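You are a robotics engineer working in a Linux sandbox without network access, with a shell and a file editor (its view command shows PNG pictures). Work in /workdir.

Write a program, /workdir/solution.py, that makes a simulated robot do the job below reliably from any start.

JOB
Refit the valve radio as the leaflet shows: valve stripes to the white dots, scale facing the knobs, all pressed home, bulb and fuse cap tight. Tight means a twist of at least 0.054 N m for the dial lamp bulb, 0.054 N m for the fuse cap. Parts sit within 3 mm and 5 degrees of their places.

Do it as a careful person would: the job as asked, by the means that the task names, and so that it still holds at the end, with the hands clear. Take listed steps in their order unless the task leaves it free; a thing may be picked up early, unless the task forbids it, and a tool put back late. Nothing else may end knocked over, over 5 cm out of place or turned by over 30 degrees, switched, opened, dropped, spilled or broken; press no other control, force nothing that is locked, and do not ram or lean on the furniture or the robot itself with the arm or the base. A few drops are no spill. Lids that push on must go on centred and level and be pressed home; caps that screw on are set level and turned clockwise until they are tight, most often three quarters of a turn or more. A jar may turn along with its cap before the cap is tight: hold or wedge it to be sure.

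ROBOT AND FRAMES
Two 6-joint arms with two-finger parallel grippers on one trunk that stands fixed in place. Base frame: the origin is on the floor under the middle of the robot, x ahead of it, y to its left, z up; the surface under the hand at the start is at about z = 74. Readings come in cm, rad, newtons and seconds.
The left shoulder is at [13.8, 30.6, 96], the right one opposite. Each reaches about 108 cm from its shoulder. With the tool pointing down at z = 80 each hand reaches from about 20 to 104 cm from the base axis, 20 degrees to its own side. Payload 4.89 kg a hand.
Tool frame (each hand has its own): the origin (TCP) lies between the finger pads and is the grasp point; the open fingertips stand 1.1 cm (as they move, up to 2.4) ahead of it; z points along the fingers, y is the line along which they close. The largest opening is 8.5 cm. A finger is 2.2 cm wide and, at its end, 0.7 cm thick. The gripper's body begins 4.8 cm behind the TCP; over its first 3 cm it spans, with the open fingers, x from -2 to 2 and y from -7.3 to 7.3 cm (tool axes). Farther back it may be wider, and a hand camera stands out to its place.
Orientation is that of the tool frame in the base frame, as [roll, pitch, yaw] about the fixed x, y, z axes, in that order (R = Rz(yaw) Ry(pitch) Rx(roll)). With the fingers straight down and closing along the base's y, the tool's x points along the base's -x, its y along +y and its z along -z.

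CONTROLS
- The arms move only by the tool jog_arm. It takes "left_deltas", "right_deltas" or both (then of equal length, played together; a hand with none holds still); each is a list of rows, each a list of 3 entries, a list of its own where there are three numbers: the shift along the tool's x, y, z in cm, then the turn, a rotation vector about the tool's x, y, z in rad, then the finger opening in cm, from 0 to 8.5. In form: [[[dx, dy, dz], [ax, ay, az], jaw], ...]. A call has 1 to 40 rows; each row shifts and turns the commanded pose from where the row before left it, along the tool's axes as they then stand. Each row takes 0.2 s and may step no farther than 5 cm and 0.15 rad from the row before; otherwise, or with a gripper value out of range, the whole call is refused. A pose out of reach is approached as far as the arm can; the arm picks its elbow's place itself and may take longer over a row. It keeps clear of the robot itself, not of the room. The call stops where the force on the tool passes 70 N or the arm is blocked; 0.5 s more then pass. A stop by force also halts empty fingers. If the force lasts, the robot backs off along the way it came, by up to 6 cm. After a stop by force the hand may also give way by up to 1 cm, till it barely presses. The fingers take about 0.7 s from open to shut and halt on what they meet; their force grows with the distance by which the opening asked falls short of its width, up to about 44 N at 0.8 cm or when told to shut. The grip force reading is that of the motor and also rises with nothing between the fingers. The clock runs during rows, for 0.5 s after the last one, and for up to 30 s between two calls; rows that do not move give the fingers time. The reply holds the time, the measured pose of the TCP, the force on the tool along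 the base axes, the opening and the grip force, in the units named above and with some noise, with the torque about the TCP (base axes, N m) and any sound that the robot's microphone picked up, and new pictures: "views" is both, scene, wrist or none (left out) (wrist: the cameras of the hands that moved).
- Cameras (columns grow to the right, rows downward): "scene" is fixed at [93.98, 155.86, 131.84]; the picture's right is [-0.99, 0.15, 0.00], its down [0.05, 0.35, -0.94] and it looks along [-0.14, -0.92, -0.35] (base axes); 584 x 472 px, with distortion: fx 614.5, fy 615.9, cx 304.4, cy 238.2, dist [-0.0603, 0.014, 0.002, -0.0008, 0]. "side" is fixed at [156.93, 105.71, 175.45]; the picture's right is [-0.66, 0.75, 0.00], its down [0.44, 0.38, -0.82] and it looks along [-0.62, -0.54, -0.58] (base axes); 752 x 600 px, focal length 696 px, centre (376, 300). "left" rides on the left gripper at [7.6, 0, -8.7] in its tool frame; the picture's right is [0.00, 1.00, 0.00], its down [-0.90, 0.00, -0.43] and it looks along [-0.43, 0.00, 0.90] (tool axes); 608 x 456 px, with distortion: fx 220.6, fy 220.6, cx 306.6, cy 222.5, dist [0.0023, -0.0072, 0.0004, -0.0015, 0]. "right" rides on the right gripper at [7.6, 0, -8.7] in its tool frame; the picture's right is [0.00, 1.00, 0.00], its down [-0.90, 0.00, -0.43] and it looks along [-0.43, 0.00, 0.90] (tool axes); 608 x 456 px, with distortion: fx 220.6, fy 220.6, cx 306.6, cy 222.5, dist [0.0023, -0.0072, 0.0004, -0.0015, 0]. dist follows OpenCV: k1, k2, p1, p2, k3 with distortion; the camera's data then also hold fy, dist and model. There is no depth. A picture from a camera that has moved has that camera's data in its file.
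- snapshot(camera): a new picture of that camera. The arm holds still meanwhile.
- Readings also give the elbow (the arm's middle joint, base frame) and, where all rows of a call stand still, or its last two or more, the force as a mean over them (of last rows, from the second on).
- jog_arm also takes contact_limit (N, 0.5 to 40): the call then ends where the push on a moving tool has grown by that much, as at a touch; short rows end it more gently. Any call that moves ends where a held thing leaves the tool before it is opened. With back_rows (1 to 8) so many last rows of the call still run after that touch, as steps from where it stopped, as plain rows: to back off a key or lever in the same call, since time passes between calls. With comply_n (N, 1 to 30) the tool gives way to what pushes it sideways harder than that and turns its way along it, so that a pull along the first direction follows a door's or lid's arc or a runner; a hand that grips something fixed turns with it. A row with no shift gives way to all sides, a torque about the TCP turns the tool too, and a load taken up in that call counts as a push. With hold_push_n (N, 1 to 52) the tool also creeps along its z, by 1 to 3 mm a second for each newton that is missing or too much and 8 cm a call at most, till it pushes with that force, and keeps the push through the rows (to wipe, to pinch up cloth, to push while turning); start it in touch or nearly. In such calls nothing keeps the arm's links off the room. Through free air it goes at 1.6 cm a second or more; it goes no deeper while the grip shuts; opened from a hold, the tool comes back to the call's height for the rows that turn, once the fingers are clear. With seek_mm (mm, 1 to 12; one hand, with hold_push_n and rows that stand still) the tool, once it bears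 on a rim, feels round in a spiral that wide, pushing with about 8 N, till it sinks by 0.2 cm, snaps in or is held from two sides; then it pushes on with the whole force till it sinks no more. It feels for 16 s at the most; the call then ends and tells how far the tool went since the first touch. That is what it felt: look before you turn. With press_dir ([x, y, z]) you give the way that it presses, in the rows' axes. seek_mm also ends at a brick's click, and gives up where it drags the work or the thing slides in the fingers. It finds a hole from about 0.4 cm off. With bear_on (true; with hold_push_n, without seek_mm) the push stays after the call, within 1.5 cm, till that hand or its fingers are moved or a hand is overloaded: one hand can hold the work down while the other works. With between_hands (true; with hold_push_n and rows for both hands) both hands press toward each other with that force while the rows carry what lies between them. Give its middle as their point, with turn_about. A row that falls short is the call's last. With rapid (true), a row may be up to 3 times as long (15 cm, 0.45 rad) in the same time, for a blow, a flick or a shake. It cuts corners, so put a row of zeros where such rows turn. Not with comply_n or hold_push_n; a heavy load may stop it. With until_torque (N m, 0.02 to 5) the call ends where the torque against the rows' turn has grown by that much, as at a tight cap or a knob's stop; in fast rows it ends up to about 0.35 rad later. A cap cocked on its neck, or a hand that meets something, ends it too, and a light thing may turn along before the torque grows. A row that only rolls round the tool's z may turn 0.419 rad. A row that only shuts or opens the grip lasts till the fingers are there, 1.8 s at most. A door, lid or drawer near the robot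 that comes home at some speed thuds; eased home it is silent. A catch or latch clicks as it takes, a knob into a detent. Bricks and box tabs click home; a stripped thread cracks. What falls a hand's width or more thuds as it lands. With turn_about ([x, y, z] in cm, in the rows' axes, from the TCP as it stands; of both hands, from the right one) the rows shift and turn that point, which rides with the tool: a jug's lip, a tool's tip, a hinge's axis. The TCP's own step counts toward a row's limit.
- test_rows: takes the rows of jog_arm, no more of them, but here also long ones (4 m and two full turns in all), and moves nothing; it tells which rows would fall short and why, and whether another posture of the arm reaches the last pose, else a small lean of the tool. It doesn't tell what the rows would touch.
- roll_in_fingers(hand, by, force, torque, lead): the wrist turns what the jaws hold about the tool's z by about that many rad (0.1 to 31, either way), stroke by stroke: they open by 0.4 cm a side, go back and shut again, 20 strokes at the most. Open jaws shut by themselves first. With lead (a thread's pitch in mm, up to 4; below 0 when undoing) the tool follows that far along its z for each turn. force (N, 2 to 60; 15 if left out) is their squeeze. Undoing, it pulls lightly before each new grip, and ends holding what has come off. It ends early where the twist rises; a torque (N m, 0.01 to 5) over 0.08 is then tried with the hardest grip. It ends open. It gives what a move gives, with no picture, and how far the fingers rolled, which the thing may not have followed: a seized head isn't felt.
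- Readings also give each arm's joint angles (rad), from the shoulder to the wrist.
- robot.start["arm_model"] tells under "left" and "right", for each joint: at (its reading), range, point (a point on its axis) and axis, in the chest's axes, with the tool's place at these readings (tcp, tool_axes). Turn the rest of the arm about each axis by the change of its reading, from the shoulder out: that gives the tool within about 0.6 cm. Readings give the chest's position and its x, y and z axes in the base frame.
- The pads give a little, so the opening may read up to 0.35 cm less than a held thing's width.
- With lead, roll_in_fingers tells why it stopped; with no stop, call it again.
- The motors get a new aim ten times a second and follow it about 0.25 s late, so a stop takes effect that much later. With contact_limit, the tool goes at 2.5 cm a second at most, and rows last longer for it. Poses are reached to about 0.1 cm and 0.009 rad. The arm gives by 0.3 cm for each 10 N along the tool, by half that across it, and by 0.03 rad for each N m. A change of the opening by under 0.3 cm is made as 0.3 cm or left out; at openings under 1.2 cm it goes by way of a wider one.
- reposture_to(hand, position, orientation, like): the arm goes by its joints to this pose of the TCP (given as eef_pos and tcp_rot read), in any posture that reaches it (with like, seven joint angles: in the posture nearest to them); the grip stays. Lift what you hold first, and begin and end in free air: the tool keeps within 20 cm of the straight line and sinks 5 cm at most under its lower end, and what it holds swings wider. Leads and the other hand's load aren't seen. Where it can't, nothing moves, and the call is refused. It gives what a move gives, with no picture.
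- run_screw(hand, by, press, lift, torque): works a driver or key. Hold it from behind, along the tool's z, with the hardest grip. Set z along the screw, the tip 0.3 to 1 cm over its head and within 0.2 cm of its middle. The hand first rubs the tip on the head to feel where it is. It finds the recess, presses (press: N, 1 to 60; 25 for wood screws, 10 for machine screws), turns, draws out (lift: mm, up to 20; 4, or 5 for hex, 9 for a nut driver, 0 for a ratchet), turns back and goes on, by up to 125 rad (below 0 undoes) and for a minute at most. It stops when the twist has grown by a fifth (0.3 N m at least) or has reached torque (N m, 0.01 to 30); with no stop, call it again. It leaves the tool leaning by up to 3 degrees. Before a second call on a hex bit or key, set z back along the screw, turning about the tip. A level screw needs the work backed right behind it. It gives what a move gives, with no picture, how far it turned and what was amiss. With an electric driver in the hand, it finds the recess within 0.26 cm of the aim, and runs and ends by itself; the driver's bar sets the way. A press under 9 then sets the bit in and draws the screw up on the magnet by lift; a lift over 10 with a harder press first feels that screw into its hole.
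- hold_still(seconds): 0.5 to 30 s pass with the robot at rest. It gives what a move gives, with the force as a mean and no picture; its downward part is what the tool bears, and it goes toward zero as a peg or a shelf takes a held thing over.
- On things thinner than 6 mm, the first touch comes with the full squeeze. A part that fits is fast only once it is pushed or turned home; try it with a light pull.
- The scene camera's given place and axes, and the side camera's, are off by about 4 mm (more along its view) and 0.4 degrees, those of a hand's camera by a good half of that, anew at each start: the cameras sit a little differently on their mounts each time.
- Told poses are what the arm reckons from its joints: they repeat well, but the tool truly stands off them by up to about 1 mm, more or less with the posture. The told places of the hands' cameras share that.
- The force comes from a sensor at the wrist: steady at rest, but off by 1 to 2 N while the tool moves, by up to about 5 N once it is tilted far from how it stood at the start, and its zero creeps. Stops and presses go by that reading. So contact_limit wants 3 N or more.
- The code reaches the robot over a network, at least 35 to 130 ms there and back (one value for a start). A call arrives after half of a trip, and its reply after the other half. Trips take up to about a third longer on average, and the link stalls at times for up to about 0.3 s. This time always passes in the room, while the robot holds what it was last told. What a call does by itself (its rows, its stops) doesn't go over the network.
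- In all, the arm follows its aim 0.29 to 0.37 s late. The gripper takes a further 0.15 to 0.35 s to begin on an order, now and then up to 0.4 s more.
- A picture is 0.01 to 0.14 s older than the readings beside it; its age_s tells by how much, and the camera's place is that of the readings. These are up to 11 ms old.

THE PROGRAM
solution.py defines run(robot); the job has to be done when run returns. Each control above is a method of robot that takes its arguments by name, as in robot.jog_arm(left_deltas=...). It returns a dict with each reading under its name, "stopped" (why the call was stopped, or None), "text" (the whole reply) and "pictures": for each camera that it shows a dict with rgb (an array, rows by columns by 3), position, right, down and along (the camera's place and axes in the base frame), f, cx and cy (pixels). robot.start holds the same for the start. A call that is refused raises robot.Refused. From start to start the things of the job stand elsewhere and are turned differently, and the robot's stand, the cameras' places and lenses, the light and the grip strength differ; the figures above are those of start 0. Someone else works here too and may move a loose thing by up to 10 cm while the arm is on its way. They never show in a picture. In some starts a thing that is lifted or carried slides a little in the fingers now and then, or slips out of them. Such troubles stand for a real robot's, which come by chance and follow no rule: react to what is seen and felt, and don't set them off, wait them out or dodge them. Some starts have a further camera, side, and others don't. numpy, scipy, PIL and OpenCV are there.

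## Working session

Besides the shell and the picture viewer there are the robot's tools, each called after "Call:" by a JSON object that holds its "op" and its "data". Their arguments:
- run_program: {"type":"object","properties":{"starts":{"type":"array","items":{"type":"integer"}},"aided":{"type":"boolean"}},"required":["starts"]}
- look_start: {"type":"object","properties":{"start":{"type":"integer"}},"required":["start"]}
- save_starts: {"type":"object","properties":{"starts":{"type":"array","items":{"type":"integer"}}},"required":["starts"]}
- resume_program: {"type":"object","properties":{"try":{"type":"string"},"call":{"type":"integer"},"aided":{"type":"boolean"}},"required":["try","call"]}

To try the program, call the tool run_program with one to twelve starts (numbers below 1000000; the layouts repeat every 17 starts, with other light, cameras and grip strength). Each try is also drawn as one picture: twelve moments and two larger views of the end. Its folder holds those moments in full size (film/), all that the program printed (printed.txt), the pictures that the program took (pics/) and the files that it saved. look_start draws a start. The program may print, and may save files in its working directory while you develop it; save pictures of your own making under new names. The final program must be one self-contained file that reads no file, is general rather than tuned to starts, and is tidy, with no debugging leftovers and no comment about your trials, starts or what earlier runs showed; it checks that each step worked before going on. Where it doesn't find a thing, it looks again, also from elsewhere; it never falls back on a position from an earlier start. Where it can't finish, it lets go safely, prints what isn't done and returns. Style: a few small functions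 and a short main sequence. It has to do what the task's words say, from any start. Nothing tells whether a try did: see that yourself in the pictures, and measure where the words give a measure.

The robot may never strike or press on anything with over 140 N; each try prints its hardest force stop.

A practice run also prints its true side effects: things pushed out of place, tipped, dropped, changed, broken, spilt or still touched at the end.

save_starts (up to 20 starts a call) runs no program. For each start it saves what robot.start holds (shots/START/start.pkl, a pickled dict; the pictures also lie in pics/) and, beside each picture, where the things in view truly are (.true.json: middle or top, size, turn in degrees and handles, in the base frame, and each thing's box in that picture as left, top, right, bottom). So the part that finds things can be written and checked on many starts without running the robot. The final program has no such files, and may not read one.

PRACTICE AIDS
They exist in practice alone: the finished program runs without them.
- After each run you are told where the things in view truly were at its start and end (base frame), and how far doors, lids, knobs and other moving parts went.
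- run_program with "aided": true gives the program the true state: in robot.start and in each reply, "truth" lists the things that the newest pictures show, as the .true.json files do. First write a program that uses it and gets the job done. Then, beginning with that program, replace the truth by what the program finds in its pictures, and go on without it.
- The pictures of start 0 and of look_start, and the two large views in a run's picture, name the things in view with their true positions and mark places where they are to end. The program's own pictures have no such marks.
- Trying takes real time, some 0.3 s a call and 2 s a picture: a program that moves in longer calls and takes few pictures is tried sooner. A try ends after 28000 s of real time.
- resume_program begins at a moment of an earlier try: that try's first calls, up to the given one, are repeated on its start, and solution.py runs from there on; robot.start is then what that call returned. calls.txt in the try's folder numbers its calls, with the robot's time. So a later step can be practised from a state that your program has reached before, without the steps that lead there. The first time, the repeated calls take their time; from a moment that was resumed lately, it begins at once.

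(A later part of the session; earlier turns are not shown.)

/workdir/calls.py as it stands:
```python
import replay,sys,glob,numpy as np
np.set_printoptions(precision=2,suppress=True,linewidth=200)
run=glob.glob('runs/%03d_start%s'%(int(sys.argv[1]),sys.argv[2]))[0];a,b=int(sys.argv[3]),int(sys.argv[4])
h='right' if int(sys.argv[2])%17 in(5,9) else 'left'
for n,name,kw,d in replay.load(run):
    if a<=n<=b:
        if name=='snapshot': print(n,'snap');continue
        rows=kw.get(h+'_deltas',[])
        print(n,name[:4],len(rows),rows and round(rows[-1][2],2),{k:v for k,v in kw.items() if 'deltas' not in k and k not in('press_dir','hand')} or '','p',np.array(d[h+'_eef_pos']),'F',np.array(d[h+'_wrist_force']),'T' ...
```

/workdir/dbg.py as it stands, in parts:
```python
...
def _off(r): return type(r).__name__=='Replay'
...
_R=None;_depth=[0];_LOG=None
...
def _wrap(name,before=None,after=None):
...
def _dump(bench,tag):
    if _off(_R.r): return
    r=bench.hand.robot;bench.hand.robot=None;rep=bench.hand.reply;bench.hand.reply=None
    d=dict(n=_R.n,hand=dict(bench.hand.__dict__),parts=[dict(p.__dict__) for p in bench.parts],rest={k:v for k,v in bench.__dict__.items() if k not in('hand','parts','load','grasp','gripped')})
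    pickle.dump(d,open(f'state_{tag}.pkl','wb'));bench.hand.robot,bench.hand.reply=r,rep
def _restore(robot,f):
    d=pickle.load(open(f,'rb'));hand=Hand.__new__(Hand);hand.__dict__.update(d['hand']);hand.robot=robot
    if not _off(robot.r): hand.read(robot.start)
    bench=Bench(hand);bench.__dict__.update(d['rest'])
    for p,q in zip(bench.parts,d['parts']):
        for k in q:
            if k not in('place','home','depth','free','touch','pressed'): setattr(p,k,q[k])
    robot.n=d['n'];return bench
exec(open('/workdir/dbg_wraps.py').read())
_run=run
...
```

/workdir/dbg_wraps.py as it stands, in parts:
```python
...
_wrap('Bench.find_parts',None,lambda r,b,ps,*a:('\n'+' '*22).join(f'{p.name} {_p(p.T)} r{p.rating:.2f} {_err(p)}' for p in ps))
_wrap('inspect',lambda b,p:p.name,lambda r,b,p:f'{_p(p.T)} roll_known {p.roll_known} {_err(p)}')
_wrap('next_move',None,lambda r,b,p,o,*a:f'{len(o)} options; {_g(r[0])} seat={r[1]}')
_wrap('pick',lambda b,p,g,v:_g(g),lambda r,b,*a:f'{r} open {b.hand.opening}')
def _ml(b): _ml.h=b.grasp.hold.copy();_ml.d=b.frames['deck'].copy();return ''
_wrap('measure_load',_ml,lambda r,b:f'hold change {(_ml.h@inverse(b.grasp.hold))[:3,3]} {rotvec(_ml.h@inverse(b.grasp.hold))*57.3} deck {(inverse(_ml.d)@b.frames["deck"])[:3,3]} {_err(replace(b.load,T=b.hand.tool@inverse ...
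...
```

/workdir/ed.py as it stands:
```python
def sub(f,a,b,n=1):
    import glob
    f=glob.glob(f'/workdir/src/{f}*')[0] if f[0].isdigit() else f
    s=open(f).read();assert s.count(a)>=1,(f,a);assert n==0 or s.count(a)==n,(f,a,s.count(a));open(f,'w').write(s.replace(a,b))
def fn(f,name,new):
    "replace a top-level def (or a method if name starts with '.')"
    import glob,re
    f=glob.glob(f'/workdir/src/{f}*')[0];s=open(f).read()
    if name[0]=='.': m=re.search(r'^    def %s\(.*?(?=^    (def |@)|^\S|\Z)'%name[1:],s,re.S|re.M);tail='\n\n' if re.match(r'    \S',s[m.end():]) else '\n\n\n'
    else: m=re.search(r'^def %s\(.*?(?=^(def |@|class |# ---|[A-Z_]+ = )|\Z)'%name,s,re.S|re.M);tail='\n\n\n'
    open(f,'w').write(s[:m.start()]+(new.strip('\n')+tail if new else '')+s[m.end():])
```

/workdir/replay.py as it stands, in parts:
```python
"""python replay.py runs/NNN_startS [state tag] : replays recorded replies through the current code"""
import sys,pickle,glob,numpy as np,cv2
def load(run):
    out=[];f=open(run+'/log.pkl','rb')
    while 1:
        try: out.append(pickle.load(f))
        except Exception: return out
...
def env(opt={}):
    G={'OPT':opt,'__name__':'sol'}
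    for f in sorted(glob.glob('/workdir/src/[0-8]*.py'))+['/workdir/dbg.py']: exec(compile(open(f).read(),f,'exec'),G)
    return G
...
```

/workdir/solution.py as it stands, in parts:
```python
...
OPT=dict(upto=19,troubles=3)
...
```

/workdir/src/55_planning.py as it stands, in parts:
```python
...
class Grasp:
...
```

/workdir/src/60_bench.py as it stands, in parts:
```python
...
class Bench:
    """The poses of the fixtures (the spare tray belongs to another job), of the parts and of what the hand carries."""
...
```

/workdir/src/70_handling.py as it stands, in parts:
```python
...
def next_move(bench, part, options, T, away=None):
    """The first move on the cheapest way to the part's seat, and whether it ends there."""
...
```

```bash
cd /workdir && cp -r src bak/src_029 && python - <<'E'
from ed import *
sub('replay.py',"glob.glob('/workdir/src/[0-8]*.py')","glob.glob(os.environ.get('SRC','/workdir/src')+'/[0-8]*.py')")
sub('replay.py',"import sys,pickle","import os,sys,pickle")
sub('dbg.py',"    if _off(_R.r): return\n    r=bench.hand.robot","    if _off(_R.r) and not os.environ.get('DUMP'): return\n    r=bench.hand.robot")
sub('dbg.py',"    pickle.dump(d,open(f'state_{tag}.pkl','wb'))","    d['truth']=_R.truth\n    if bench.load: d['load']=bench.parts.index(bench.load),dict(bench.grasp.__dict__)\n    pickle.dump(d,open(f'{OPT.get(\"dir\",\".\")}/state_{tag}.pkl','wb'))")
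sub('dbg.py',"    robot.n=d['n'];return bench","    if 'load' in d: bench.load,bench.grasp=bench.parts[d['load'][0]],Grasp(**d['load'][1])\n    robot.truth=d.get('truth',robot.truth);robot.n=d['n'];return bench")
sub('dbg_wraps.py',"def _ml(b): ","def _ml(b): _dump(b,'m%d'%_R.n);")
sub('dbg_wraps.py',"_wrap('inspect',lambda b,p:p.name,","_wrap('inspect',lambda b,p:(_dump(b,'i%d'%_R.n),p.name)[1],")
sub('dbg_wraps.py',"_wrap('next_move',None,","_nm=next_move\ndef next_move(b,*a,**k): _dump(b,'n%d'%_R.n);return _nm(b,*a,**k)\n_wrap('next_move',None,")
E
cat > redump.sh <<'E'
export OMP_NUM_THREADS=1 DUMP=1 SRC=/workdir/bak/src_029
for s in "$@"; do python replay.py runs/029_start$s > v/rd$s.txt 2>&1; done
E
(nohup bash redump.sh 35 38 43 46 48 37 >/dev/null 2>&1 &) ; (nohup bash redump.sh 42 45 47 34 36 49 >/dev/null 2>&1 &); grep -h "hold change" runs/029*/log.txt | wc -l; for s in 35 38 42 45 46 47 48 34 49 37 43 36; do echo == $s; awk '/fit #/{name=$6" "$7} /hold change/{sub(/.*hold change/,""); if (name!=last || 1) print name, $0}' runs/029_start$s/log.txt | sed 's/deck \[[^]]*\]//; s/  */ /g' | python -c "
import sys,re,numpy as np
for l in sys.stdin:
    v=[np.array(x.split(),float) for x in re.findall(r'\[([^\]]*)\]',l)]
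    if np.linalg.norm(v[0])>.3 or np.linalg.norm(v[1][:2])>3 or len(v)>2 and 1.5>np.linalg.norm(v[2])>.25: print(l.strip()[:120])
" | head -12; done
```

```text
415
== 35
#0 aerial [-0.38 0.18 -0.5 ] [-0.45 -0.37 -0. ] err[ 0.37 -0.29 -0.44] tyaw-105.0 ttilt0
coil can [ 0.03 0.53 -0.47] [ 0.31 -0.3 0. ] err[-0.46 -0.08 0.4 ] tyaw171.0 ttilt90
coil can [ 0.02 0.59 -0.09] [ 8.69 -0.18 -0.01] err[-0.19 0.28 -0.2 ] tyaw135.0 ttilt2
coil can [ 0.02 -0.34 0.07] [ 0.04 -0.19 0. ] err[ 0.07 0.03 -0.16] tyaw135.0 ttilt7
bulb [-0.14 -0.21 0.12] [-7.06 4.81 0. ]
screening can [ 0.25 -0.4 0.04] [-7.83 -4.76 0.02] err[ 0.07 0. -0.63] tyaw-155.0 ttilt0
fuse [-0. 0.01 -0.35] [ 0.06 0.03 -0. ] err[ 0.06 0.06 -0.33] tyaw-120.0 ttilt0
== 38
#2 coil [ 0.05 0.4 -0.05] [ 1.34 -0.57 0. ] err[-0.1 -0.1 0.25] tyaw-84.0 ttilt90
#2 coil [-0. 0.01 -0.31] [0.63 0.05 0. ] err[-0.01 -0.01 -0.22] tyaw-52.0 ttilt0
#3 coil [ 0.01 0.12 -0.05] [ 0.12 -0.16 -0. ] err[ 0.07 -0.23 -0.08] tyaw-52.0 ttilt0
#4 capacitor [ 0. -0. 0.02] [ 0.28 0.28 -0. ] err[-0.02 -0.2 -0.16] tyaw-152.0 ttilt1
#4 capacitor [-0.13 -0.48 -0.48] [ 0.17 0.03 -0. ] err[ 0.17 -0.64 -0.53] tyaw112.0 ttilt1
fuse [ 0.13 -0.5 -0.5 ] [-0.15 0.01 0. ] err[-0.56 -0.02 -0.57] tyaw-112.0 ttilt1
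fuse [ 0.13 -0.5 -0.5 ] [-0.08 0.04 -0. ] err[-1. 0.44 -1.02] tyaw-130.0 ttilt0
== 42
#2 coil [-0.01 -0.03 0.35] [-0.23 0.08 -0. ] err[-0.06 0.03 0.24] tyaw45.0 ttilt0
#3 coil [-0.01 0.33 0.02] [-0.24 0.15 0. ] err[-0.33 0.24 0.06] tyaw135.0 ttilt0
#5 bulb [-0. 0. -0.35] [-0.01 0.02 -0. ]
fuse [ 0.17 -0.3 -0.01] [0.08 0.08 0. ] err[-0.38 -0.03 0.04] tyaw-105.0 ttilt1
plug [ 0. -0.38 0.01] [-0.39 -0.04 -0. ] err[ 0.25 -0.18 -0.03] tyaw135.0 ttilt0
== 45
#2 coil [0.01 0.39 0.04] [ 0.02 -0.08 -0. ] err[-0.44 -0.29 -0.02] tyaw-147.0 ttilt1
#3 coil [-0.01 0.34 0. ] [-0.06 0.12 -0. ] err[-0.2 -0.18 -0.01] tyaw-146.0 ttilt0
fuse [-0. 0.01 -0.7 ] [ 0.09 -0. -0. ] err[ 0.07 0. -0.68] tyaw-103.0 ttilt1
fuse [-0. -0. -0.] [ 0. 0.02 -0. ] err[ 0.1 -0.07 -0.67] tyaw-132.0 ttilt0
fuse [ 0.14 -0.48 -0.5 ] [ 0.09 -0.1 -0. ] err[-0.46 0.23 -1.21] tyaw-132.0 ttilt1
plug [ 0. -0.01 -0.32] [-0.47 -0.05 0. ] err[-0.11 -0.1 0.07] tyaw-145.0 ttilt89
plug [ 0. -0.45 -0.51] [ 0.38 0.01 -0. ] err[ 0.2 0.08 -0.47] tyaw-147.0 ttilt0
plug [-0. 0.47 -0.09] [8.63 0.03 0. ] err[-0.76 -0.47 -0.53] tyaw-151.0 ttilt179
plug [ 0. -0.01 -0.04] [ 0.2 -0.01 0. ] err[-0.52 -0.3 -0.54] tyaw28.0 ttilt180
plug [-0. -0. 0.04] [0.28 0. 0. ] err[ 0.47 -0.35 -0.51] tyaw-33.0 ttilt179
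plug [-0. -0.07 0.03] [-0.48 0.01 -0. ] err[ 0.49 0.25 -0.6 ] tyaw-40.0 ttilt90
== 46
#4 capacitor [-0.37 0. -0.07] [0.05 0.54 0.87] err[ 0.43 0.02 -0.17] tyaw-105.0 ttilt0
fuse [-0.01 0.01 -1.1 ] [0.06 0.07 0. ] err[ 0.09 0.04 -1.12] tyaw-105.0 ttilt0
fuse [ 0. -0.01 -0.35] [-0.08 -0.05 -0. ] err[ 0.11 0.01 -1.45] tyaw-132.0 ttilt0
fuse [ 0.26 -0.45 -0.5 ] [-0.2 -0.13 -0. ] err[-0.4 0.13 -2.01] tyaw-132.0 ttilt1
fuse [ 0.26 -0.45 -0.51] [-0.18 -0.06 0. ] err[-1.06 -0.19 -1.89] tyaw-105.0 ttilt0
== 47
fuse [ 0.11 -0.42 0.04] [-8.36 -2.23 -0. ] err[-0.1 -0.13 -0.06] tyaw-91.0 ttilt0
fuse [ 0. -0.01 -0.7 ] [-0.12 -0.04 -0. ] err[-0.1 -0.06 -0.73] tyaw-127.0 ttilt7
plug [0.01 0.3 0.02] [-0.81 -0.17 -0. ] err[-0.27 0.25 0.03] tyaw134.0 ttilt0
plug [-0.01 -0.01 0.03] [-0.22 0.11 0. ] err[-0.42 -0.21 0.07] tyaw-165.0 ttilt1
== 48
#0 aerial [-0. 0.02 -0.35] [ 0.17 0.01 -0. ] err[ 0.01 -0.06 0.08] tyaw-102.0 ttilt0
#3 coil [-0. 0.36 0.03] [ 0.24 0.03 -0. ] err[-0.25 0.16 0.61] tyaw134.0 ttilt0
output [ 0.03 -0.06 -0.71] [-0.33 -0.25 0. ] err[-0.75 -0.51 0.78] tyaw105.0 ttilt90
output [-0.01 -0.04 -0.01] [ 0.12 0.28 179.28] err[-0.76 -0.52 0.82] tyaw106.0 ttilt90
output [-0.03 0.01 -0.01] [ 0.22 0.17 90.97] err[-0.75 -0.5 0.81] tyaw105.0 ttilt91
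output [ 0.01 -0.01 -0.03] [-0.12 0.05 0. ] err[-0.76 -0.49 0.84] tyaw106.0 ttilt90
rectifier [ 0.01 -0.02 0.35] [ -0.22 -0.09 -10. ] err[ 0. -0.04 0.24] tyaw-55.0 ttilt1
fuse [ 0.25 -0.43 -0.5 ] [-0.01 0.02 0. ] err[-0.55 -0.17 -0.24] tyaw-106.0 ttilt0
== 34
#2 coil [-0.01 0.06 -0.33] [0.38 0.14 0. ] err[-0.1 -0.12 0.05] tyaw-135.0 ttilt1
#2 coil [-0. -0.06 0.36] [-0.37 0.05 0. ] err[-0.01 0. 0.26] tyaw135.0 ttilt1
#3 coil [ 0.02 -0.67 -0.41] [-1.11 -0.17 0. ] err[ 0.5 -0.15 -0.43] tyaw-16.0 ttilt88
#4 capacitor [-0. 0.01 0.29] [ 0.14 0.04 -2.25] err[-0.6 0.43 0.25] tyaw137.0 ttilt1
#4 capacitor [-0.09 0.49 -0.48] [ 0.11 0.27 17.02] err[-0.19 -0.06 -0.13] tyaw-161.0 ttilt3
#5 bulb [-0.01 -0.01 -0.34] [ 0.02 -0.01 0. ]
#7 output [-0. -0.02 -0.33] [ 0.33 -0.04 0. ] err[ 0. -0.11 -0.31] tyaw104.0 ttilt0
rectifier [ 0.28 -0.64 -0.01] [-7.94 3.05 89.58] err[0.14 0.02 0.03] tyaw-98.0 ttilt0
mixer [ 0.02 -0.03 0.33] [-0.1 -0.08 0. ] err[ 0.05 -0.03 -0.01] tyaw-46.0 ttilt0
fuse [ 0.08 -0.32 0.01] [0.15 0.06 0. ] err[-0.31 -0.1 0.14] tyaw-87.0 ttilt0
plug [ 0. -0.34 0. ] [ 0.11 -0.01 0. ] err[ 0.29 -0.23 -0.02] tyaw134.0 ttilt0
fuse cap [ 0.08 -0.3 0.04] [-0. 0.01 0. ]
== 49
#0 aerial [-0.52 0.28 -0.49] [0.16 0.51 0. ] err[ 0.43 -0.22 -0.5 ] tyaw-91.0 ttilt0
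bulb [ 0. 0. -0.35] [ 0.11 -0.08 -0. ]
screening can [ 0.02 -0.01 -0.02] [-0.11 -0.22 0. ] err[ 0.07 0.02 -0.89] tyaw-108.0 ttilt0
screening can [ 0.01 -0.01 -0.02] [-0.12 -0.16 -0. ] err[ 0.05 0. -0.86] tyaw-107.0 ttilt0
screening can [0. 0. 0.01] [-0.15 -0.25 0. ] err[ 0.15 -0.01 -0.9 ] tyaw-107.0 ttilt0
screening can [ 0. 0. -0.] [-0.07 -0.15 -0. ] err[ 0.15 0.02 -0.92] tyaw-107.0 ttilt0
screening can [-0. 0.01 -0.01] [ 0.03 -0.01 -0. ] err[ 0.15 -0.04 -0.88] tyaw-107.0 ttilt1
screening can [ 0. 0. -0.01] [ 0.01 -0.04 -0. ] err[ 0.16 -0.04 -0.89] tyaw-107.0 ttilt0
fuse [-0. 0. 0.] [-0.05 -0.08 -0. ] err[ 0.14 0.02 -0.96] tyaw-107.0 ttilt1
fuse [-0. 0. 0.01] [-0.1 -0.14 -0. ] err[ 0.14 0.05 -0.9 ] tyaw-107.0 ttilt1
fuse [-0. 0. -0.02] [0.17 0.17 0. ] err[ 0.14 0.03 -0.91] tyaw-107.0 ttilt1
plug [-0. 0.01 -0.01] [0.1 0.09 0. ] err[ 0.12 0.03 -0.9 ] tyaw-107.0 ttilt1
== 37
#1 scale [0. 0. 0.] [0. 0. 0.] err[0.05 0.06 1.34] tyaw-135.0 ttilt0
#1 scale [0. 0. 0.] [0. 0. 0.] err[ 0.27 -0.37 1.13] tyaw131.0 ttilt6
#1 scale [0. 0. 0.] [0. 0. 0.] err[ 0.2 -0.27 1.16] tyaw131.0 ttilt5
#1 scale [0. 0. 0.] [0. 0. 0.] err[ 0.26 -0.35 1.11] tyaw130.0 ttilt5
#2 coil [0. 0. 0.] [0. 0. 0.] err[ 0.27 -0.33 1.08] tyaw131.0 ttilt5
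#2 coil [0. 0. 0.] [0. 0. 0.] err[ 0.22 -0.3 1.1 ] tyaw131.0 ttilt5
#2 coil [0. 0. 0.] [0. 0. 0.] err[ 0.26 -0.34 1.08] tyaw131.0 ttilt5
#3 coil [0. 0. 0.] [0. 0. 0.] err[ 0.21 -0.27 1.13] tyaw131.0 ttilt5
#3 coil [0. 0. 0.] [0. 0. 0.] err[ 0.17 -0.32 1.17] tyaw130.0 ttilt5
#3 coil [0. 0. 0.] [0. 0. 0.] err[ 0.2 -0.31 1.13] tyaw130.0 ttilt5
#4 capacitor [0. 0. 0.] [0. 0. 0.] err[ 0.2 -0.29 1.14] tyaw131.0 ttilt5
#4 capacitor [0. 0. 0.] [0. 0. 0.] err[ 0.27 -0.23 1.17] tyaw130.0 ttilt5
== 43
#5 bulb [ 0. -0. -0.35] [-0.02 0.01 0. ]
#5 bulb [ 0.18 0.25 -0.13] [ 6.94 -4.85 -0. ]
#7 output [-0.01 -0.08 -0.01] [-0.6 0.1 0. ] err[-0.05 0.11 0.32] tyaw125.0 ttilt1
fuse [ 0.36 0. -0.01] [ 0.04 0.07 -0. ] err[-0.41 -0.01 -0.05] tyaw169.0 ttilt0
plug [-0. 0. -0.36] [ 0.25 0.03 -0. ] err[-0.03 -0.06 -0.22] tyaw-90.0 ttilt0
== 36
#0 aerial [ 0.05 0.04 -0.37] [ 0.33 -0.29 -0. ] err[-0.07 0.03 0.02] tyaw-102.0 ttilt0
#13 fuse [ 0.17 -0.29 0. ] [0.13 0.12 0. ] err[-0.28 -0.11 0.01] tyaw-105.0 ttilt1
```

```bash
cd /workdir && cat > pl.sh <<'E'
#!/bin/bash
# pl.sh RUN START N [lines]: log of part N (survey listings dropped)
sed -n "/fit #$3 /,/fit #$(($3+1)) /p" runs/$(printf %03d $1)_start$2/log.txt | grep -v '^      *[a-z]' | sed 's/ c *[0-9]* / /; s/  */ /g; s/Bench.find_parts ->/found/; s/roll_known/rk/; s/ up yaw/ y/g; s/ tilt0.0)/)/g; s/hold change/dh/' | grep -v 'measure_load $\| inspect [a-z]\| pick tilt\| recover $' | cut -c1-${W:-170} | head -${4:-40}
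E
chmod +x pl.sh; ./pl.sh 29 37 1 22; echo; ./pl.sh 29 49 11 24; echo; ./pl.sh 29 43 2 14; echo;  ./pl.sh 29 43 6 30; echo; ./pl.sh 29 38 7 22
```

```text
 92 168s fit #1 scale
 96 178s found scale (47.30 12.93 76.20 y131) r0.49 err[ 0. -0.07 0. ] tyaw131.0 ttilt0
 96 178s inspect -> (47.30 12.93 76.20 y131) rk True err[ 0. -0.07 0. ] tyaw131.0 ttilt0
 96 178s next_move -> 80 options; tilt0 z8.8 x0.0 w0.40 sl0.7 c-0.1 goal(81.81 22.78 78.60 y-135) seat=True
 109 198s pick -> True open 0.41
 111 202s measure_load -> dh [0. 0. 0.] [0. 0. 0.] deck [0.04 0.02 0. ] err[0.05 0.06 1.34] tyaw-135.0 ttilt0
 111 202s set_in ('(81.80 22.74 78.60 y-135)', (4.3, 4.8, 2.2, 27, 1.0))
 117 210s ease_down -> height 5.21 lever [-2.17 -2.61] at [81.89 22.8 92.65]
 126 220s ease_down -> height 5.10 lever [-4.47 -4.47] at [81.88 22.8 92.56]
 203 312s ease_down -> height 3.36 lever [35. 7.] at [82.07 22.81 90.8 ]
 204 314s !! set_in it did not go in
 207 319s measure_load -> dh [0. 0. 0.] [0. 0. 0.] deck [ 0. -0. 0.] err[ 0.27 -0.37 1.13] tyaw131.0 ttilt6
 207 319s set_in ('(47.28 12.91 76.20 y131)', (4.3, 4.7, 3, 3, 1.0))
 221 335s ease_down -> height 4.03 lever [ 2.73 -4.85] at [47.28 12.92 89.07]
 236 351s ease_down -> height 4.06 lever [ 3.89 -6.11] at [47.17 12.99 89.09]
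 258 377s ease_down -> height 1.93 lever [ 3.64 -5.45] at [47.14 13.15 86.98]
 259 379s !! set_in it did not go in
 262 382s measure_load -> dh [0. 0. 0.] [0. 0. 0.] deck [ 0. -0. 0.] err[ 0.2 -0.27 1.16] tyaw131.0 ttilt5
 262 382s set_in ('(47.27 12.91 76.20 y131)', (4.3, 4.7, 3, 3, 1.0))
 278 400s ease_down -> height 3.86 lever [ 3.89 -4.72] at [47.27 12.83 88.89]
 296 421s ease_down -> height 2.59 lever [-1.25 3.5 ] at [47.19 13. 87.65]
 297 422s !! set_in it did not go in

1117 1877s fit #11 screening can
1121 1883s found screening can (65.11 4.12 76.20 y-138) r0.73 err[0.11 0.02 0.05] tyaw-138.0 ttilt0
1121 1883s inspect -> (65.11 4.12 76.20 y-138) rk True err[0.11 0.02 0.05] tyaw-138.0 ttilt0
1121 1883s next_move -> 1413 options; tilt0 z4.3 x0.0 w4.00 sl0.7 c-0.3 goal(66.88 16.66 78.65 y-150) seat=True
1134 1905s pick -> True open 3.95
1136 1907s measure_load -> dh [ 0.04 -0.03 -0.06] [-0.01 0.15 -0. ] deck [0.05 0.02 0. ] err[0.04 0.02 0.03] tyaw-150.0 ttilt0
1136 1907s set_in ('(66.86 16.61 78.65 y-150)', (1.0, 6.6, 8, 27, 0.55))
1155 1934s ease_down -> height -0.81 lever [ 0.11 -0.55] at [66.95 16.63 82.18]
1156 1938s !! set_in it did not go in
1159 1943s measure_load -> dh [ 0.02 -0.01 -0.02] [-0.11 -0.22 0. ] deck [-0.02 -0. 0. ] err[ 0.07 0.02 -0.89] tyaw-108.0 ttilt0
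1159 1943s set_in ('(64.95 4.04 76.20 y-108)', (1, 0.6, 2.2, 2.2, 0.55))
1178 1965s ease_down -> height -0.71 lever [-0. -2.] at [65.01 4.05 79.85]
1179 1967s !! set_in it did not go in
1182 1970s measure_load -> dh [ 0.01 -0.01 -0.02] [-0.12 -0.16 -0. ] deck [-0.01 -0.02 0. ] err[ 0.05 0. -0.86] tyaw-107.0 ttilt0
1182 1970s set_in ('(64.94 4.05 76.20 y-108)', (1, 0.6, 2.2, 2.2, 0.55))
1201 1992s ease_down -> height -0.75 lever [-9. 6.] at [64.96 4.14 79.83]
1202 1993s !! set_in it did not go in
1205 1997s measure_load -> dh [0. 0. 0.01] [-0.15 -0.25 0. ] deck [-0.02 0.03 0. ] err[ 0.15 -0.01 -0.9 ] tyaw-107.0 ttilt0
1205 1997s set_in ('(64.97 4.04 76.20 y-108)', (1, 0.6, 2.2, 2.2, 0.55))
1224 2019s ease_down -> height -0.70 lever [ 4. -1.] at [65.07 4.02 79.87]
1225 2020s !! set_in it did not go in
1225 2020s GAVE UP screening can 
1225 2020s fit #12 screening can

 152 249s fit #2 coil can
 156 257s found coil can (93.89 -10.09 75.48 ax-136 el0) r0.68 err[-0.04 -0.13 -0.02] tyaw-35.0 ttilt90
 156 257s inspect -> (93.89 -10.09 75.48 ax-136 el0) rk True err[-0.04 -0.13 -0.02] tyaw-35.0 ttilt90
 156 257s next_move -> 64 options; tilt60 z4.5 x1.7 w2.96 sl0.7 c0.9 goal(64.65 -30.88 77.35 y-86) seat=True
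 163 273s !! pick the fingers met something on their way down
 169 282s found coil can (93.91 -10.10 75.48 ax-136 el0) r0.68 err[-0.02 -0.14 -0.02] tyaw-35.0 ttilt90
 169 282s inspect -> (93.91 -10.10 75.48 ax-136 el0) rk True err[-0.02 -0.14 -0.02] tyaw-35.0 ttilt90
 169 282s next_move -> 64 options; tilt60 z4.5 x1.7 w2.96 sl0.7 c0.9 goal(64.65 -30.88 77.35 y-86) seat=True
 176 297s !! pick the fingers met something on their way down
 182 307s found coil can (93.90 -10.10 75.48 ax-136 el0) r0.70 err[-0.03 -0.15 -0.02] tyaw-35.0 ttilt90
 182 307s inspect -> (93.90 -10.10 75.48 ax-136 el0) rk True err[-0.03 -0.15 -0.02] tyaw-35.0 ttilt90
 182 307s next_move -> 64 options; tilt60 z4.5 x1.7 w2.96 sl0.7 c0.9 goal(64.65 -30.88 77.35 y-86) seat=True
 189 321s !! pick the fingers met something on their way down
 191 324s GAVE UP coil can 

 507 920s fit #6 detector
 511 928s found detector (88.82 -42.86 75.49 ax156 el-2) r0.77 err[ 0. -0.07 -0.02] tyaw-125.0 ttilt92
 511 928s inspect -> (88.82 -42.86 75.49 ax156 el-2) rk False err[ 0. -0.07 -0.02] tyaw-125.0 ttilt92
 511 928s next_move -> 27 options; tilt90 z4.9 x2.2 w2.64 sl0.7 c7.0 goal(60.47 -55.93 75.52 ax-174 el-2) seat=False
 524 953s pick -> True open 2.65
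 526 957s stripe_roll -> None
 526 957s measure_load -> dh [ 0.01 0. -0.03] [-0.14 -0.07 0. ] deck [0. 0. 0.] err[-0.1 -0.04 -0.01] tyaw-94.0 ttilt92
 526 957s set_in ('(60.47 -55.93 75.52 ax-174 el-2)', (1, 0.6, 2.2, 2.2, 0.55))
 538 971s ease_down -> height 0.01 lever [0.48 0. ] at [ 55.5 -56.06 77.48]
 544 980s found detector (60.46 -55.91 75.53 ax-173 el-2) r0.80 err[-0.06 -0.13 0.02] tyaw-94.0 ttilt92
 544 980s inspect -> (60.46 -55.91 75.53 ax-173 el-2) rk False err[-0.06 -0.13 0.02] tyaw-94.0 ttilt92
 544 980s next_move -> 215 options; tilt30 z5.7 x1.0 w2.64 sl0.7 c3.5 goal(96.20 -41.66 75.10 y60) seat=False
 556 1007s !! pick the fingers did not close on it
 562 1015s found detector (60.45 -55.93 75.53 ax-173 el-2) r0.73 err[-0.07 -0.14 0.02] tyaw-94.0 ttilt92
 562 1015s inspect -> (60.45 -55.93 75.53 ax-173 el-2) rk False err[-0.07 -0.14 0.02] tyaw-94.0 ttilt92
 562 1015s next_move -> 215 options; tilt30 z5.7 x1.0 w2.64 sl0.7 c3.5 goal(96.20 -41.66 75.10 y60) seat=False
 574 1044s !! pick the fingers did not close on it
 580 1052s found detector (60.44 -55.91 75.53 ax-173 el-2) r0.76 err[-0.08 -0.12 0.02] tyaw-94.0 ttilt92
 580 1052s inspect -> (60.44 -55.91 75.53 ax-173 el-2) rk False err[-0.08 -0.12 0.02] tyaw-94.0 ttilt92
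 580 1052s next_move -> 215 options; tilt30 z5.7 x1.0 w2.64 sl0.7 c3.5 goal(96.20 -41.66 75.10 y60) seat=False
 592 1083s !! pick the fingers did not close on it
 594 1086s GAVE UP detector 
 594 1086s fit #7 output

1150 1897s fit #7 output
1154 1905s found output (87.36 73.31 75.47 ax-45 el0) r0.67 err[ 0.07 -0.15 -0.03] tyaw136.0 ttilt90
1154 1905s inspect -> (87.36 73.31 75.47 ax-45 el0) rk False err[ 0.07 -0.15 -0.03] tyaw136.0 ttilt90
1154 1905s next_move -> 0 options; None seat=True
1154 1905s drag_plan -> (array([ 2.1 , 2.14, -0. ]), array([ 1.05, 1.07, -0. ]))
1154 1905s drag 
1163 1935s found output (88.32 74.23 75.47 ax-45 el0) r0.68 err[ 0.09 -0.18 -0.03] tyaw45.0 ttilt90
1163 1935s inspect -> (88.32 74.23 75.47 ax-45 el0) rk False err[ 0.09 -0.18 -0.03] tyaw45.0 ttilt90
1163 1935s next_move -> 0 options; None seat=True
1163 1935s drag_plan -> (array([-2.11, 2.13, -0. ]), array([-2.11, 2.13, -0. ]))
1163 1935s drag 
1172 1965s found output (86.15 76.23 75.47 ax-45 el0) r0.73 err[ 0.06 -0.15 -0.03] tyaw45.0 ttilt90
1172 1965s inspect -> (86.15 76.23 75.47 ax-45 el0) rk False err[ 0.06 -0.15 -0.03] tyaw45.0 ttilt90
1172 1965s next_move -> 0 options; None seat=True
1172 1965s drag_plan -> (array([-1.07, 1.06, -0. ]), array([-1.07, 1.06, -0. ]))
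1172 1965s drag 
1181 1993s found output (85.58 76.71 75.47 ax-45 el0) r0.69 err[ 0.06 -0.18 -0.03] tyaw45.0 ttilt90
1181 1993s inspect -> (85.58 76.71 75.47 ax-45 el0) rk False err[ 0.06 -0.18 -0.03] tyaw45.0 ttilt90
1181 1993s next_move -> 5 options; tilt130 z3.1 x2.1 w2.94 sl0.7 c7.1 goal(57.72 40.58 75.47 ax45 el0) seat=False
1188 2016s !! pick the fingers met something on their way down
1194 2028s found output (85.57 76.72 75.47 ax-45 el0) r0.72 err[ 0.05 -0.17 -0.03] tyaw45.0 ttilt90
1194 2028s inspect -> (85.57 76.72 75.47 ax-45 el0) rk False err[ 0.05 -0.17 -0.03] tyaw45.0 ttilt90
```

```bash
cd /workdir && python calls.py 29 37 100 128 | cut -c1-170; echo; python calls.py 29 49 1137 1156 | cut -c1-170; echo; python calls.py 29 43 159 163 | cut -c1-230;python calls.py 29 43 550 556 | cut -c1-230; echo; python calls.py 29 38 1184 1188 | cut -c1-230
```

```text
100 jog_ 2 1.8  p [47.23 12.92 90.  ] F [0.1 0.  0.4] T [0.0, 0.01, 0.05] o 1.8 0.0 
101 jog_ 2 1.8  p [47.23 12.92 90.01] F [-0.1 -0.3  0.5] T [0.06, -0.03, 0.03] o 1.8 0.1 
102 jog_ 2 1.8  p [47.33 12.97 90.01] F [-0.1 -0.3  0.4] T [0.06, -0.04, 0.03] o 1.8 0.0 
103 jog_ 13 1.8 {'contact_limit': 6} p [47.29 12.87 85.08] F [ 0.  -0.3  0.7] T [0.03, -0.01, 0.05] o 1.8 0.0 
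104 jog_ 2 1.8  p [47.29 12.88 84.99] F [ 0.  -0.2  0.4] T [0.02, -0.01, 0.04] o 1.8 0.0 
105 jog_ 2 1.8  p [47.28 12.98 85.08] F [ 0.  -0.2  0.2] T [0.04, -0.02, 0.02] o 1.8 0.0 
106 jog_ 2 1.8  p [47.27 12.88 85.01] F [0.  0.1 0.6] T [-0.01, 0.0, 0.01] o 1.8 0.1 
107 jog_ 1 0.0  p [47.27 12.88 85.01] F [0.4 0.1 0.4] T [0.03, 0.0, 0.01] o 0.41 29.2 
108 jog_ 6 0.0 {'contact_limit': 10} p [47.3  12.9  86.65] F [ 0.2  0.1 -1.3] T [0.04, -0.09, 0.04] o 0.41 29.5 
109 jog_ 3 0.0  p [47.25 12.94 91.01] F [-0.1 -0.2 -1.7] T [0.03, -0.03, 0.02] o 0.41 30.0 
110 jog_ 16 0.0  p [81.85 22.78 93.38] F [-0.1  0.  -0.7] T [0.01, -0.03, 0.02] o 0.41 29.4 
111 snap
112 jog_ 2 0.0 {'contact_limit': 6} p [81.93 22.8  93.15] F [-0.4  0.1 -0.7] T [0.08, 0.04, 0.08] o 0.41 29.4 stopped in row 2 (left hand): the force on the tool changed 
113 jog_ 1 0.0  p [81.89 22.78 93.55] F [ 0.2 -0.2 -1.3] T [0.02, 0.02, -0.01] o 0.41 28.7 
114 hold 0 [] {'seconds': 0.5} p [81.89 22.78 93.54] F [ 0.4 -0.2 -1.5] T [0.02, 0.04, -0.02] o 0.41 29.5 
115 jog_ 9 0.0 {'contact_limit': 4} p [81.89 22.78 92.71] F [ 0.5 -0.3 -0.7] T [0.03, 0.05, 0.02] o 0.41 29.7 stopped in row 7 (left hand): the force on the tool changed 
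116 jog_ 5 0.0 {'contact_limit': 4} p [81.89 22.79 92.65] F [ 0.2 -0.3  0.8] T [-0.04, 0.09, 0.07] o 0.41 29.0 stopped in row 3 (left hand): the force on the tool changed
117 jog_ 1 0.0  p [81.89 22.8  92.65] F [-0.2 -0.5  0.4] T [-0.02, 0.05, 0.03] o 0.41 29.7 
118 jog_ 1 0.0  p [81.9  22.79 92.91] F [ 0.4  0.3 -1.2] T [-0.03, 0.04, 0.02] o 0.41 29.1 
119 jog_ 2 0.0 {'contact_limit': 6} p [81.92 22.75 92.63] F [0.  0.4 0.1] T [-0.04, 0.07, -0.01] o 0.41 29.9 stopped in row 2 (left hand): the force on the tool changed 
120 jog_ 1 0.0  p [81.9  22.76 93.06] F [-0.2 -0.1 -1.5] T [0.06, -0.04, 0.02] o 0.41 29.4 
121 hold 0 [] {'seconds': 0.5} p [81.89 22.76 93.05] F [-0.4  0.  -1.6] T [0.04, -0.06, 0.03] o 0.41 29.2 
122 jog_ 7 0.0 {'contact_limit': 4} p [81.87 22.76 92.62] F [0.2 0.  0. ] T [-0.02, 0.0, 0.03] o 0.41 29.3 stopped in row 5 (left hand): the force on the tool changed 
123 jog_ 2 0.0  p [81.86 22.75 92.62] F [ 0.   0.  -0.3] T [0.0, 0.02, 0.03] o 0.41 29.3 
124 jog_ 4 0.0 {'contact_limit': 4} p [81.87 22.77 92.58] F [ 0.3 -0.2  0.6] T [-0.05, 0.08, 0.06] o 0.41 29.2 stopped in row 3 (left hand): the force on the tool changed
125 jog_ 2 0.0  p [81.89 22.81 92.54] F [0.8 0.6 2.2] T [-0.13, 0.11, 0.02] o 0.41 29.3 
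126 jog_ 1 0.0  p [81.88 22.8  92.56] F [0.5 0.  0.9] T [-0.09, 0.09, 0.03] o 0.41 29.5 
127 jog_ 1 0.0  p [81.87 22.8  92.73] F [ 0.2  0.2 -0.6] T [-0.03, 0.02, 0.0] o 0.41 29.7 
128 jog_ 2 0.0 {'contact_limit': 6} p [82.11 22.9  92.52] F [-1.9  0.8  3. ] T [-0.14, 0.34, 0.11] o 0.41 29.2 

1137 jog_ 2 2.8 {'contact_limit': 6} p [66.87 16.59 89.49] F [0.4 0.4 0.6] T [-0.05, 0.05, 0.03] o 3.95 33.5 
1138 jog_ 2 2.8  p [66.99 16.63 89.6 ] F [ 0.6 -0.1  0.2] T [0.01, 0.07, 0.01] o 3.95 33.8 
1139 jog_ 2 2.8  p [66.87 16.62 89.59] F [0.7 0.2 0.3] T [-0.04, 0.09, 0.02] o 3.95 33.3 
1140 jog_ 2 2.8  p [66.98 16.63 89.59] F [ 0.3 -0.1  0.2] T [0.0, 0.04, 0.02] o 3.95 34.3 
1141 hold 0 [] {'seconds': 0.5} p [66.99 16.64 89.59] F [ 0.6 -0.1  0.2] T [0.01, 0.09, 0.02] o 3.95 33.9 
1142 jog_ 28 2.8 {'contact_limit': 4} p [66.94 16.64 84.19] F [0.3 0.7 0.8] T [-0.12, 0.03, 0.02] o 3.95 33.5 
1143 jog_ 2 2.8  p [66.92 16.63 83.99] F [0.4 0.1 0.7] T [-0.01, 0.04, 0.0] o 3.95 34.2 
1144 jog_ 2 2.8  p [66.94 16.64 83.78] F [0.4 0.2 0.6] T [-0.05, 0.04, -0.01] o 3.95 33.9 
1145 jog_ 2 2.8  p [66.96 16.62 83.47] F [ 0.8 -0.4  1. ] T [-0.06, 0.04, -0.01] o 3.95 33.5 
1146 jog_ 2 2.8  p [66.99 16.61 83.26] F [0.7 0.3 0.8] T [-0.08, 0.06, 0.0] o 3.95 33.4 
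1147 jog_ 2 2.8  p [66.95 16.62 83.1 ] F [0.5 0.5 1.7] T [-0.08, 0.05, 0.02] o 3.95 33.6 
1148 jog_ 2 2.8  p [66.97 16.61 83.08] F [-0.8  0.9  7.1] T [-0.1, -0.02, 0.01] o 3.95 33.9 
1149 jog_ 2 2.8  p [66.96 16.63 83.07] F [-0.1 -0.5 12.9] T [-0.09, 0.01, 0.02] o 3.95 33.5 
1150 jog_ 2 2.8  p [66.97 16.61 83.06] F [-0.9  1.6 17.4] T [-0.04, 0.07, 0.01] o 3.95 33.5 
1151 jog_ 2 2.8  p [67.   16.64 82.88] F [-0.5 -0.6 18.3] T [-0.06, 0.05, 0.01] o 3.95 34.2 
1152 jog_ 2 2.8  p [66.96 16.63 82.59] F [ 0.6  0.2 18.1] T [-0.08, 0.06, 0.01] o 3.95 34.2 
1153 jog_ 2 2.8  p [66.98 16.63 82.32] F [-0.5 -0.6 18.2] T [-0.06, 0.07, 0.01] o 3.95 33.8 
1154 jog_ 2 2.8  p [66.97 16.62 82.17] F [ 0.9  0.3 18.3] T [-0.09, 0.07, 0.01] o 3.95 33.4 
1155 jog_ 1 2.8  p [66.95 16.63 82.18] F [ 2.5 -0.8 13.1] T [-0.03, 0.01, 0.01] o 3.95 33.9 
1156 jog_ 15 2.8  p [66.82 16.69 88.96] F [ 0.5  0.8 -0.6] T [-0.12, 0.08, -0.03] o 3.95 33.7 

159 jog_ 2 4.36  p [ 90.6  -13.2   82.18] F [ 0.5 -1.1  0.4] T [0.17, 0.07, 0.06] o 4.32 0.1 
160 jog_ 2 4.36  p [ 90.69 -13.29  82.17] F [ 0.  -1.1 -0.2] T [0.21, 0.0, 0.04] o 4.32 0.1 
161 jog_ 2 4.36  p [ 90.62 -13.22  82.17] F [ 0.8 -0.6 -0.2] T [0.14, 0.11, 0.05] o 4.32 0.2 
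162 jog_ 2 4.36  p [ 90.61 -13.25  82.04] F [ 0.6 -0.6 -0.3] T [0.16, 0.08, 0.05] o 4.32 0.0 
163 jog_ 13 4.36 {'contact_limit': 6} p [ 90.63 -13.24  77.74] F [-0.4 -1.   0.9] T [0.13, 0.02, 0.04] o 4.32 0.1 stopped in row 13 (right hand): the force on the tool change
550 jog_ 2 4.04  p [ 54.65 -56.53  81.38] F [-1.7 -0.8 -1.2] T [0.1, -0.28, 0.02] o 4.12 0.2 
551 jog_ 15 4.04 {'contact_limit': 6} p [ 54.72 -56.56  79.35] F [-1.8 -0.4 -0.5] T [0.08, -0.2, -0.03] o 4.12 0.0 
552 jog_ 2 4.04  p [ 54.72 -56.56  79.35] F [-1.7 -0.4 -0.6] T [0.09, -0.2, -0.02] o 4.12 0.1 
553 jog_ 2 4.04  p [ 54.72 -56.56  79.35] F [-1.2 -0.8 -0.7] T [0.11, -0.18, 0.03] o 4.12 0.1 
554 jog_ 2 4.04  p [ 54.72 -56.56  79.35] F [-1.6 -0.7 -0.6] T [0.1, -0.2, 0.01] o 4.12 0.0 
555 jog_ 1 1.44  p [ 54.72 -56.56  79.35] F [-1.7 -0.5 -0.5] T [0.09, -0.2, 0.0] o 1.4 0.1 
556 jog_ 1 4.04  p [ 54.72 -56.56  79.34] F [-1.6 -0.8 -0.6] T [0.1, -0.19, 0.03] o 4.0 0.1 

1184 jog_ 3 4.34  p [86.73 73.35 82.34] F [ 1.4 -3.3 -1.8] T [0.24, 0.0, 0.24] o 4.37 0.1 
1185 jog_ 2 4.34  p [86.63 73.36 82.33] F [ 1.4 -3.4 -1.5] T [0.28, 0.01, 0.25] o 4.37 0.0 
1186 jog_ 2 4.34  p [86.63 73.35 82.34] F [ 1.2 -3.6 -1.4] T [0.3, -0.01, 0.29] o 4.37 0.1 
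1187 jog_ 2 4.34  p [86.63 73.36 82.34] F [ 1.5 -3.6 -1.5] T [0.29, 0.01, 0.26] o 4.37 0.0 
1188 jog_ 15 4.34 {'contact_limit': 6} p [87.26 74.02 78.59] F [-0.3 -2.7 -0.5] T [0.29, 0.0, 0.25] o 4.41 0.6 stopped in row 12 (left hand): the force on the tool changed
```

```bash
cd /workdir && cat > tx.py <<'E'
import replay,sys,glob
run=glob.glob('runs/%03d_start%s'%(int(sys.argv[1]),sys.argv[2]))[0]
for n,name,kw,d in replay.load(run):
    if str(n) in sys.argv[3:]: print(n,[l for l in d['text'].split('\n') if not l.startswith(('left_','right_','chest','time')) or 'joint' in l],d.get('stopped'))
E
python tx.py 29 43 548 550 551 552; python - <<'E'
import replay,glob,collections,re
C=collections.Counter();ex={}
for run in sorted(glob.glob('runs/029*')):
    for n,name,kw,d in replay.load(run):
        for l in d.get('text','').split('\n'):
            if l and not l.startswith(('left_','right_','chest','time')) and name!='snapshot' and name!='start':
                k=re.sub(r'[-\d.]+','#',l)[:150];C[k]+=1;ex.setdefault(k,[]).append((run[-2:],n))
for k,c in C.most_common(30): print(c,k,ex[k][:1] if c>40 else ex[k][:8])
E
tail -qn1 v/rd*.txt | cut -c1-100
```

```text
548 ['left_joint angles: [-0.899, -0.749, 0.0, 2.011, 1.262, 1.566, -0.899]', 'right_joint angles: [-0.977, 0.843, 0.0, 2.552, 4.103, 0.674, 2.393]', "right joints allow a turn about the tool's z of: [0.524, -5.411]"] None
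550 ['left_joint angles: [-0.899, -0.749, 0.0, 2.011, 1.262, 1.566, -0.899]', 'right_joint angles: [-0.981, 0.848, 0.0, 2.555, 4.115, 0.672, 2.403]', "right joints allow a turn about the tool's z of: [0.524, -5.411]"] None
551 ['left_joint angles: [-0.899, -0.749, 0.0, 2.011, 1.262, 1.566, -0.899]', 'right_joint angles: [-0.979, 0.929, 0.0, 2.531, 4.173, 0.674, 2.405]', "right hand out of reach, approached as far as the arm can: row 6 (row 6: the arm would meet the robot's body; short by 0.4 cm and 0.0 rad)", "right joints allow a turn about the tool's z of: [0.524, -5.411]"] None
552 ['left_joint angles: [-0.899, -0.749, 0.0, 2.011, 1.262, 1.566, -0.899]', 'right_joint angles: [-0.979, 0.929, 0.0, 2.531, 4.173, 0.674, 2.405]', "right hand out of reach, approached as far as the arm can: row 1 (row 1: the arm would meet the robot's body; short by 2.3 cm and 0.0 rad)", "right joints allow a turn about the tool's z of: [0.524, -5.411]"] None
18839 left joints allow a turn about the tool's z of: [#, #] [('34', 7)]
1405 right joints allow a turn about the tool's z of: [#, #] [('34', 1)]
551 stopped in row # (left hand): the force on the tool changed by as much as was asked; the commanded pose now lies on the row's line, as far along as th [('34', 257)]
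237 fingers rolled: # [('34', 1157)]
237 strokes: # [('34', 1157)]
149 heard: snap [('34', 87)]
22 stopped: the twist at the wrist rose to the torque asked for [('34', 1193), ('34', 2235), ('35', 1172), ('35', 3002), ('36', 491), ('36', 1204), ('38', 551), ('38', 1829)]
12 right hand out of reach, approached as far as the arm can: row # (row #: the arm would meet the robot's body; short by # cm and # rad) [('43', 551), ('43', 552), ('43', 553), ('43', 554), ('43', 569), ('43', 570), ('43', 571), ('43', 572)]
6 left hand out of reach, approached as far as the arm can: row # (row #: joint # at its end (# is at the shoulder); short by # cm and # rad) [('48', 844), ('48', 845), ('48', 846), ('48', 847), ('48', 849), ('48', 850)]
4 stopped in row # (right hand): the force on the tool changed by as much as was asked; the commanded pose now lies on the row's line, as far along as t [('43', 163), ('43', 176), ('43', 189), ('43', 235)]
2 stopped in row # (left hand): the held thing left the tool; the commanded pose is now the measured one [('48', 710), ('48', 1561)]
1 heard: pop [('35', 2793)]
1 stopped: the jaws are shut, and hold nothing [('48', 2411)]
```

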